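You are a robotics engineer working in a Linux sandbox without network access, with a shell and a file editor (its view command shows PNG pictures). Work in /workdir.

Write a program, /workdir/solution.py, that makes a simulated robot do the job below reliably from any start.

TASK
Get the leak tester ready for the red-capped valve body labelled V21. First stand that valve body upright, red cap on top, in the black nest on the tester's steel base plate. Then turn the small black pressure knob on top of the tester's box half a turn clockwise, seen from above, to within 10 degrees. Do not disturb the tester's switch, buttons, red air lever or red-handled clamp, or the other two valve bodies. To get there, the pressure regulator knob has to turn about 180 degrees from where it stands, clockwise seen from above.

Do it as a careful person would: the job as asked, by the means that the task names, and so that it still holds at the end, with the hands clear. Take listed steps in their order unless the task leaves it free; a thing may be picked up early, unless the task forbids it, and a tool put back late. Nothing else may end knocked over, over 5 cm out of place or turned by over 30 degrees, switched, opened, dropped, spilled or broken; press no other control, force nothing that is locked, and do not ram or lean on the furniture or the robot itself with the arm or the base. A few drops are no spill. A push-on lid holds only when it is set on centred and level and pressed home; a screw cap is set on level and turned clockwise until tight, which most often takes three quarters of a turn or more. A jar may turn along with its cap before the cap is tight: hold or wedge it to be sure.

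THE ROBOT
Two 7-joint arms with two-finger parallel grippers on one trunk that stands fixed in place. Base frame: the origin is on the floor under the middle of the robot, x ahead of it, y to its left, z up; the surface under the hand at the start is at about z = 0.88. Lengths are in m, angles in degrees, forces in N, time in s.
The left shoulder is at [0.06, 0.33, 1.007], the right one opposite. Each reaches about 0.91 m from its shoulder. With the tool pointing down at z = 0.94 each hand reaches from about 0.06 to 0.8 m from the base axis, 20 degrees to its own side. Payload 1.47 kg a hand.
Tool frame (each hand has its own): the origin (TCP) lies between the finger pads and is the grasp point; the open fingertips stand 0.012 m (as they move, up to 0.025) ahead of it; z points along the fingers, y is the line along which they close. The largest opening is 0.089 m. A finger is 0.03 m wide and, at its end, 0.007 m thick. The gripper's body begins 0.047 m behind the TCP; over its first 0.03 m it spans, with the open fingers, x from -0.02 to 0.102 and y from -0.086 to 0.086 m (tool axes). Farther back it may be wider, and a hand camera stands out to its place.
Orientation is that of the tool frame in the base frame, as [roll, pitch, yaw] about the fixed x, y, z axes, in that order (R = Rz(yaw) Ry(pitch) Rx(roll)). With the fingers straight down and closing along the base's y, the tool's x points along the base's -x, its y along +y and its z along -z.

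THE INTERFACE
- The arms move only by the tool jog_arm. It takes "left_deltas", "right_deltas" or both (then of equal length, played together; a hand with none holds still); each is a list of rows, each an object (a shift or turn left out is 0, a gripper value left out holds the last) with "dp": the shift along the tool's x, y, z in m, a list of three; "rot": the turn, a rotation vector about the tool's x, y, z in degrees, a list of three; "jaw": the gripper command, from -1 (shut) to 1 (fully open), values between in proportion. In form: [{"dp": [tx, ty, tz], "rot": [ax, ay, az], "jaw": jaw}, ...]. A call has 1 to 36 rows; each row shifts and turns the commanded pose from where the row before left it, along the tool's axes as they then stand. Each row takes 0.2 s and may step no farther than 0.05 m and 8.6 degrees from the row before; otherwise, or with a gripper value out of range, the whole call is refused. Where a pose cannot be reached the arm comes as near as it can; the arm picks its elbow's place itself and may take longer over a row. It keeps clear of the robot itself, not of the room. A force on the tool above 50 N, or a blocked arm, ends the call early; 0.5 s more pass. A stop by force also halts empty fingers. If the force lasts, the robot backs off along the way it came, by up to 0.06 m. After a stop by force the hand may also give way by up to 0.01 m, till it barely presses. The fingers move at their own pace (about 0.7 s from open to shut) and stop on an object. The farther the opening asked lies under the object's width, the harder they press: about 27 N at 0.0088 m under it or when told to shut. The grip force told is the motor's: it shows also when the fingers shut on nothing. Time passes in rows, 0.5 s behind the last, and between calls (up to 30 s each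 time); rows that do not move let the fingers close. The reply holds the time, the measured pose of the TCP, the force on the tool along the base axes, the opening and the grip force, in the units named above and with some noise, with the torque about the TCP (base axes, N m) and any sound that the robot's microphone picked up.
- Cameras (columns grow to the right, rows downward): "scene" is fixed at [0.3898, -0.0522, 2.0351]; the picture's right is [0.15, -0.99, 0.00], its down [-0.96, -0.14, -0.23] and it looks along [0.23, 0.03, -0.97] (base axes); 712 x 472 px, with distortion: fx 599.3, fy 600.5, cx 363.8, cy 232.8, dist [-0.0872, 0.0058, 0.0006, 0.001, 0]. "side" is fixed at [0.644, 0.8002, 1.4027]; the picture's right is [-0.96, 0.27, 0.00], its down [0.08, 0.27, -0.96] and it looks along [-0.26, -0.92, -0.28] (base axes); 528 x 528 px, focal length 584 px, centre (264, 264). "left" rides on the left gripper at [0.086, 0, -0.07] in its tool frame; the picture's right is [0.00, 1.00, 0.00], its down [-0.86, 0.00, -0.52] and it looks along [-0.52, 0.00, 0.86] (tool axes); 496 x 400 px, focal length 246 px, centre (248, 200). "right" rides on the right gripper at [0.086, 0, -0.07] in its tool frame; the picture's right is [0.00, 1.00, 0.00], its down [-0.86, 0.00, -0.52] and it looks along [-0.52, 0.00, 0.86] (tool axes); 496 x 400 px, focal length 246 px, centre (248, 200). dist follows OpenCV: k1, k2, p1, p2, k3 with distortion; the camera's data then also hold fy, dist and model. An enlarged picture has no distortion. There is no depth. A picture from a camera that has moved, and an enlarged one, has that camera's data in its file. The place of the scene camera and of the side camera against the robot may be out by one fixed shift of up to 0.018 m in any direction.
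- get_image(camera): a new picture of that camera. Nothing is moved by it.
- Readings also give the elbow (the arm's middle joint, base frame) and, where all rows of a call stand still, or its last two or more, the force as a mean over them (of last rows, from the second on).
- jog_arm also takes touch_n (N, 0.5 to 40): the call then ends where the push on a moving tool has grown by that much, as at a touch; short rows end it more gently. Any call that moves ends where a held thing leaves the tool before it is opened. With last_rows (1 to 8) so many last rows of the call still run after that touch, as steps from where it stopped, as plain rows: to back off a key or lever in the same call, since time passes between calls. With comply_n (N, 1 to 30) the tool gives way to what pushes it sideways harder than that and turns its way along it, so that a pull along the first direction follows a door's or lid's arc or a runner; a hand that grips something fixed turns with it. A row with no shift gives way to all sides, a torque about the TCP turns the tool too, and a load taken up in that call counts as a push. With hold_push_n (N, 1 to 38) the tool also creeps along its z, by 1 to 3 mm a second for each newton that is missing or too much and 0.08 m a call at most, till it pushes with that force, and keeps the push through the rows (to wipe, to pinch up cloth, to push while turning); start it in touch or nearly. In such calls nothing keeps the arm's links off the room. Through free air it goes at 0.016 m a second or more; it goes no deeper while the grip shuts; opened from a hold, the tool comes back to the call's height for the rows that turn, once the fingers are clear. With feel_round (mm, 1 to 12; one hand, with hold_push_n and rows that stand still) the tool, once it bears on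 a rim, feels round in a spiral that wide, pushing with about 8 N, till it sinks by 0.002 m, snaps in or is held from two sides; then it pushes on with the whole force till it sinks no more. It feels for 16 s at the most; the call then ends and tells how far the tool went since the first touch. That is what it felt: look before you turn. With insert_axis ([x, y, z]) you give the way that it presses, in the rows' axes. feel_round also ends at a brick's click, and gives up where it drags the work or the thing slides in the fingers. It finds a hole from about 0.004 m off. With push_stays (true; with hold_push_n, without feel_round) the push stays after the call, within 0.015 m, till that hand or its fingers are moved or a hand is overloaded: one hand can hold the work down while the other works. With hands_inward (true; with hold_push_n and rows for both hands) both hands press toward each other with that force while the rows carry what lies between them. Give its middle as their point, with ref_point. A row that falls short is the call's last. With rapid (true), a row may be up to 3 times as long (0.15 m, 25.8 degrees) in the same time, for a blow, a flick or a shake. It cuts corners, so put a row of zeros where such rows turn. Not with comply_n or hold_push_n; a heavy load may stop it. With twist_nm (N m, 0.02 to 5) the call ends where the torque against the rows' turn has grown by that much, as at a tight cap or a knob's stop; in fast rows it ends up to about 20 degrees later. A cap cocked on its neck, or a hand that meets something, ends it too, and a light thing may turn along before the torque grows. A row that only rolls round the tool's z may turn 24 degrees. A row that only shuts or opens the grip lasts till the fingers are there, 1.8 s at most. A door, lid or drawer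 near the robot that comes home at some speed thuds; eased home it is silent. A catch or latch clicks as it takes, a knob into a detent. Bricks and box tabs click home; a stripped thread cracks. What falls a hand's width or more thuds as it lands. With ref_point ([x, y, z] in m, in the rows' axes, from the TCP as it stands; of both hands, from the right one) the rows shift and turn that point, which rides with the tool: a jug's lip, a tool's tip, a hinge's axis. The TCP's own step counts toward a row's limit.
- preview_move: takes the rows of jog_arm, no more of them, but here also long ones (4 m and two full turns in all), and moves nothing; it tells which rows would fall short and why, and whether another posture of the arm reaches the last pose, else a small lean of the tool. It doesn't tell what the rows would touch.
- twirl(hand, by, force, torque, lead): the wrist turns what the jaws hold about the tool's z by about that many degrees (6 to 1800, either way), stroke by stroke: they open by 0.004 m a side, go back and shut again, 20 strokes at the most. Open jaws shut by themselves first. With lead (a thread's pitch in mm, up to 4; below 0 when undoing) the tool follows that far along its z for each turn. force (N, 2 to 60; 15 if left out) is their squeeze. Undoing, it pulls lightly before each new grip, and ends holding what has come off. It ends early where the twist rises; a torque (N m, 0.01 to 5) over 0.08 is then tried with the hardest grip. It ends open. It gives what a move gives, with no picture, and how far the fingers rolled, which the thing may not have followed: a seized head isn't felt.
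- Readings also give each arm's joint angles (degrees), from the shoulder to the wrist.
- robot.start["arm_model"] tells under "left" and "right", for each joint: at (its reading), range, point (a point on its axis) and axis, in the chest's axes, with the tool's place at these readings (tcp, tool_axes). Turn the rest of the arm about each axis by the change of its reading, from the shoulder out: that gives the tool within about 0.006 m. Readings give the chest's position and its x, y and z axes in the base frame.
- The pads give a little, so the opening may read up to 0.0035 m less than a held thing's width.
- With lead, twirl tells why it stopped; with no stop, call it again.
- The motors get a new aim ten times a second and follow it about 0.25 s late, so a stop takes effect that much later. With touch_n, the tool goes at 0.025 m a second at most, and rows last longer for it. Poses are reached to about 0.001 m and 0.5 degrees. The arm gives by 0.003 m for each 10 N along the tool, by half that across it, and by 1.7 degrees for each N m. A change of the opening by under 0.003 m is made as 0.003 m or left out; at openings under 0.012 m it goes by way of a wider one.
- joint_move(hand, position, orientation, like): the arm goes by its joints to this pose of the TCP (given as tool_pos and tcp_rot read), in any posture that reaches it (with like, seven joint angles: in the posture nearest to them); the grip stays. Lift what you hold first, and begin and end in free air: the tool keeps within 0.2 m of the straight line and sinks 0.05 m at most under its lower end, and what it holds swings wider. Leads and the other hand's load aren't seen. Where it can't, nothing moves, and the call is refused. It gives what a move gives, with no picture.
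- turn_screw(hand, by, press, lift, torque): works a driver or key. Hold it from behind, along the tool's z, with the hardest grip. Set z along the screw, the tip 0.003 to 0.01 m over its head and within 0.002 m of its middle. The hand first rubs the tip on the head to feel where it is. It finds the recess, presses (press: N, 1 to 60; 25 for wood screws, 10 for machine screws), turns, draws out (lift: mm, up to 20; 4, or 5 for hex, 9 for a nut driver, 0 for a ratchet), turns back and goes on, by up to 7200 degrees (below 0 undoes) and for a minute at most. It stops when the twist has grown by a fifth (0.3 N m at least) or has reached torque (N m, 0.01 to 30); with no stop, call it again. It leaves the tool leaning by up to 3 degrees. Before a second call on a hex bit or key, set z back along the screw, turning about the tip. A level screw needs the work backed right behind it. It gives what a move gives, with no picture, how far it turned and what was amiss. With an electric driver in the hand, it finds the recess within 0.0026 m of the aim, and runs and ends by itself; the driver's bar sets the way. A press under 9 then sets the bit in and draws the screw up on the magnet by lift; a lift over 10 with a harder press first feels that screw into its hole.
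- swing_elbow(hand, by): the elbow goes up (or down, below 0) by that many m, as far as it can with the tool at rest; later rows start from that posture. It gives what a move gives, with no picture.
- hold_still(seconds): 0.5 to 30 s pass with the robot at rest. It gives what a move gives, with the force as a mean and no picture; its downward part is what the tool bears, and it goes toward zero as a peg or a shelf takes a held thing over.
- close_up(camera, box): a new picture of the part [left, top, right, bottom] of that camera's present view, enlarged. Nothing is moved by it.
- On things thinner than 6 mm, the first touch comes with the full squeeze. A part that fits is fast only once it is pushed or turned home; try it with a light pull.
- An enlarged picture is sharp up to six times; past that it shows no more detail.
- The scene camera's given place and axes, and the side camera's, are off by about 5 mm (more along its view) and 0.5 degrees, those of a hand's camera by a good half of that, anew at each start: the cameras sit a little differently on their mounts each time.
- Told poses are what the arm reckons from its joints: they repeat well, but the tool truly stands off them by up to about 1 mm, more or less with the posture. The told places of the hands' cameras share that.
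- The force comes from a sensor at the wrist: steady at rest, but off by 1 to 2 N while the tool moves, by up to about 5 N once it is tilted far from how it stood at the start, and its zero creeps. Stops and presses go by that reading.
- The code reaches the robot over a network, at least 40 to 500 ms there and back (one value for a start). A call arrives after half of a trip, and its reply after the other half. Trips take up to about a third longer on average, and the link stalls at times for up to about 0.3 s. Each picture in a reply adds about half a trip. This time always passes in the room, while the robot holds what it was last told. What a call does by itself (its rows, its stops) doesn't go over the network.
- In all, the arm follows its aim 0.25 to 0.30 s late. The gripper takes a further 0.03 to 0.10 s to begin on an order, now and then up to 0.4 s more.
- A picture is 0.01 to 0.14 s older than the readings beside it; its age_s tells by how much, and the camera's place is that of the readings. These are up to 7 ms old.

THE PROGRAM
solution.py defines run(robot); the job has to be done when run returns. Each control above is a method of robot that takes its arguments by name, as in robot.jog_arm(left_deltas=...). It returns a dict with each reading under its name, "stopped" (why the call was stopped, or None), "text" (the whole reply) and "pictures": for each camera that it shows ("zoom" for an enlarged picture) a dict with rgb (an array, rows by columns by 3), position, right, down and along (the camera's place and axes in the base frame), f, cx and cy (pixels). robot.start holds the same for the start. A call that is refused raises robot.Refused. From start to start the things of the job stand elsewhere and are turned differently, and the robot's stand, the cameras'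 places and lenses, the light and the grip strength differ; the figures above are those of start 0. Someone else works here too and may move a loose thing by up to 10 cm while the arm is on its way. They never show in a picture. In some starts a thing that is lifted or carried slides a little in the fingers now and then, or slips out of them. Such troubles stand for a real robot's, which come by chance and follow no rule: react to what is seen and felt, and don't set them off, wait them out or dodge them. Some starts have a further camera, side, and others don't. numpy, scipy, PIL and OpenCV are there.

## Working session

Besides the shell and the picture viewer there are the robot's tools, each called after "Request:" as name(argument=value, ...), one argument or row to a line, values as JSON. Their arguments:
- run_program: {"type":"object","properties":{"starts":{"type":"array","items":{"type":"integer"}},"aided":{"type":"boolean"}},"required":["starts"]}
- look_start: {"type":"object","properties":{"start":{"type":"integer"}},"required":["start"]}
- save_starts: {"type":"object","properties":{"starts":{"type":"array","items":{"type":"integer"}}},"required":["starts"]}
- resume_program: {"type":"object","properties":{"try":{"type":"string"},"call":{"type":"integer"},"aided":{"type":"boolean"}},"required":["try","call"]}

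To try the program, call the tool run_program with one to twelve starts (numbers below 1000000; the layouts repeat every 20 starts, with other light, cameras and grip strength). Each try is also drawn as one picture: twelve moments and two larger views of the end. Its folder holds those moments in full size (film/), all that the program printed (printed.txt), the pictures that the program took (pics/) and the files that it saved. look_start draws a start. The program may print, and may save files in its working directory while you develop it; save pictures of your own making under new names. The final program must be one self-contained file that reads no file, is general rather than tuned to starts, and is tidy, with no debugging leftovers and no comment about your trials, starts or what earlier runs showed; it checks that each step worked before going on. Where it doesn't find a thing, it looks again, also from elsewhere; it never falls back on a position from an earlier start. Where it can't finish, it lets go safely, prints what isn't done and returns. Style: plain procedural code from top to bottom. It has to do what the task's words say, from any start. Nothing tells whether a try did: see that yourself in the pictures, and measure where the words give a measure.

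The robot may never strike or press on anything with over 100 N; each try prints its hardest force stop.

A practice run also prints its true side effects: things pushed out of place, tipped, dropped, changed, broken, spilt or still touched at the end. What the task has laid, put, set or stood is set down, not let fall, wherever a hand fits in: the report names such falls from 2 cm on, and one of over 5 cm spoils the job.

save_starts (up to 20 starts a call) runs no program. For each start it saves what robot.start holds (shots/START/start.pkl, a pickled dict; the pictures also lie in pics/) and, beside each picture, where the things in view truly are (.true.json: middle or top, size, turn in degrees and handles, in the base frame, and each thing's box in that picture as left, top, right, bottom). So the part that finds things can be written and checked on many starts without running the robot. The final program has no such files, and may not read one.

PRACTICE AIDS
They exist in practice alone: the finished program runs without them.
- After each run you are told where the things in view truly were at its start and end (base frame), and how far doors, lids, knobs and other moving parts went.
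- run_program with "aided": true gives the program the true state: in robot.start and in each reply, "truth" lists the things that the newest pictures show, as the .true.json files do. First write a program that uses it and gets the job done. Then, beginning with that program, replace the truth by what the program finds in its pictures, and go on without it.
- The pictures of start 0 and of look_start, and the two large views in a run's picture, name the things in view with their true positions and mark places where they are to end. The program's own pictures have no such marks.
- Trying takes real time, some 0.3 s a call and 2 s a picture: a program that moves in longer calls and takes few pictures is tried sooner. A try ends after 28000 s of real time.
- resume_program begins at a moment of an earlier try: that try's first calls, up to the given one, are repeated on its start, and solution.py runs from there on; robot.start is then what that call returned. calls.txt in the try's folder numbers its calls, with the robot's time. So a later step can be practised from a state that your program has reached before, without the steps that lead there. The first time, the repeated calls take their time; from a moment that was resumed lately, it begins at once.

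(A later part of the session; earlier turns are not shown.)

View /workdir/w/long318.png

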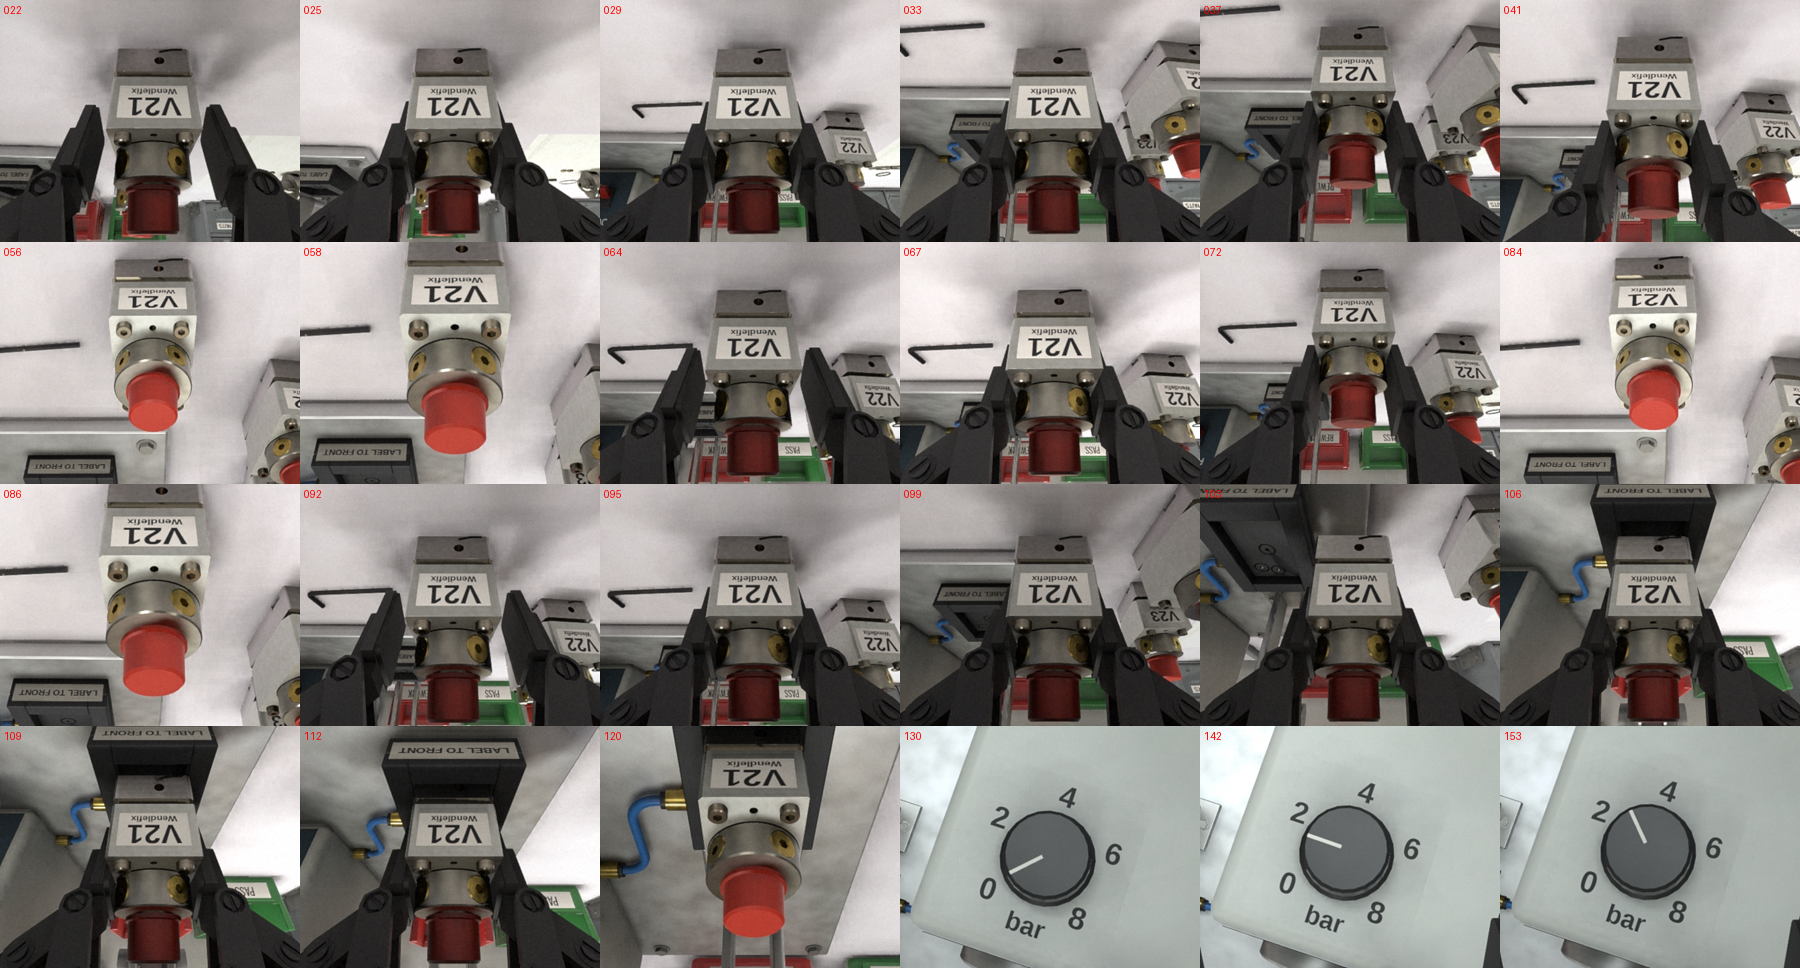

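View /workdir/w/long420.png

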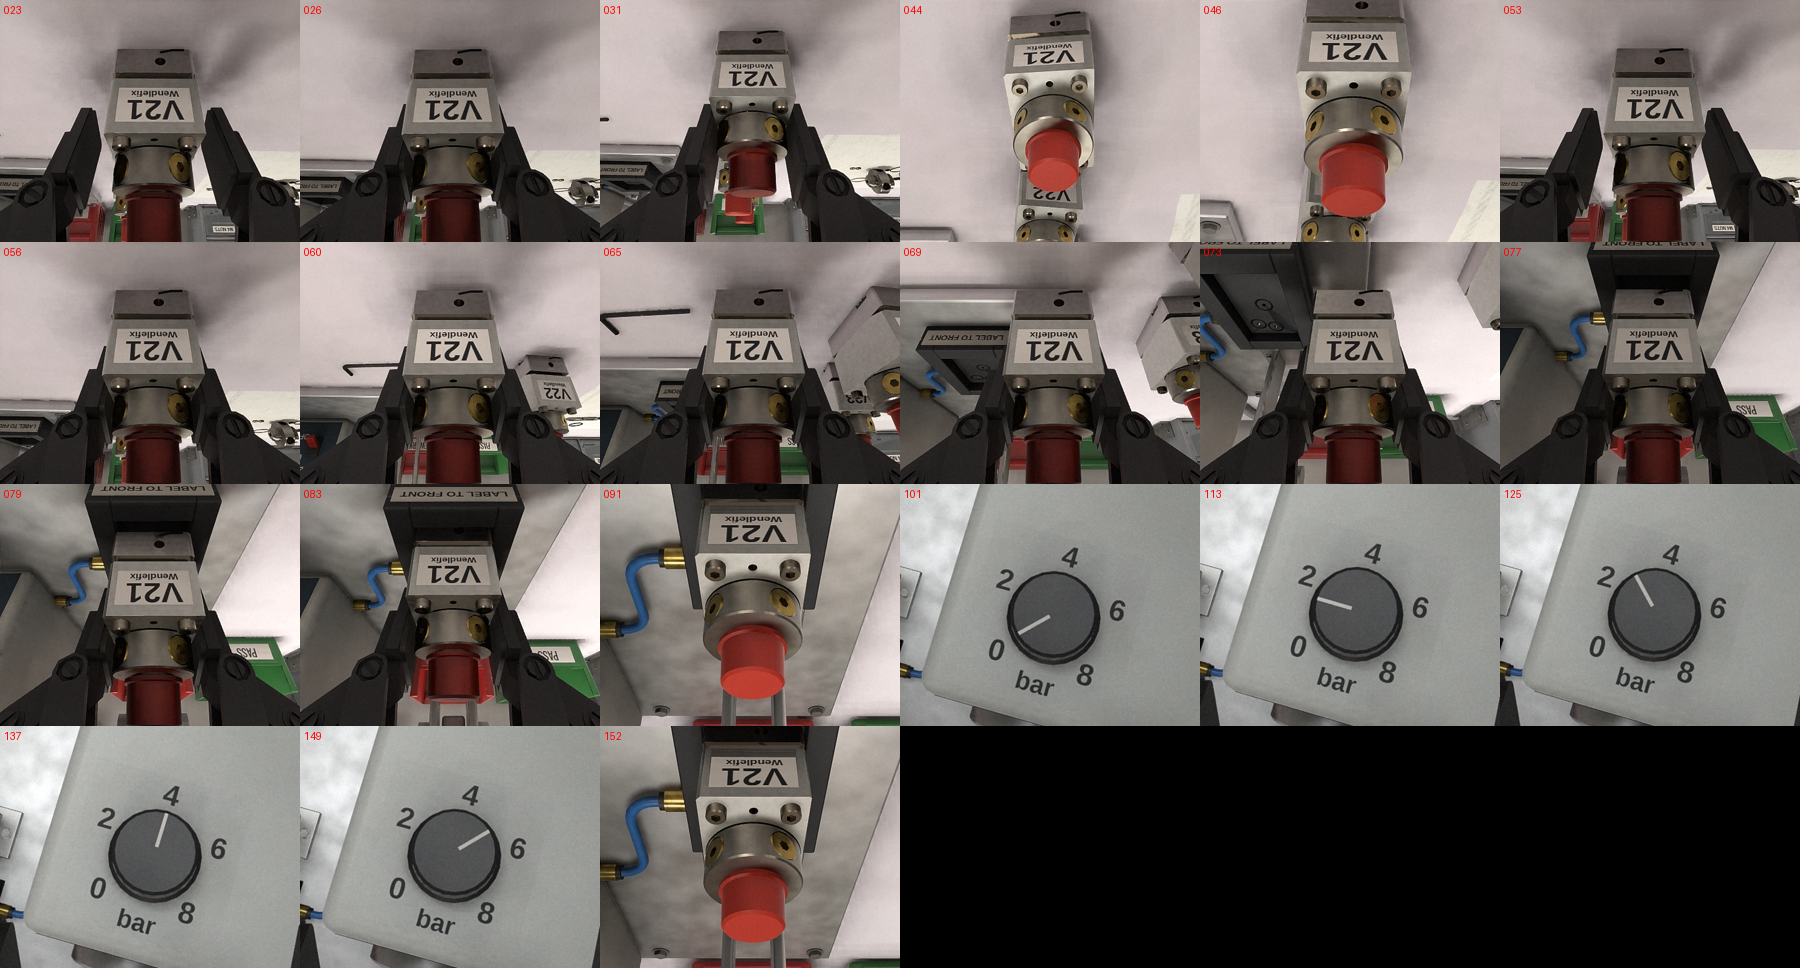

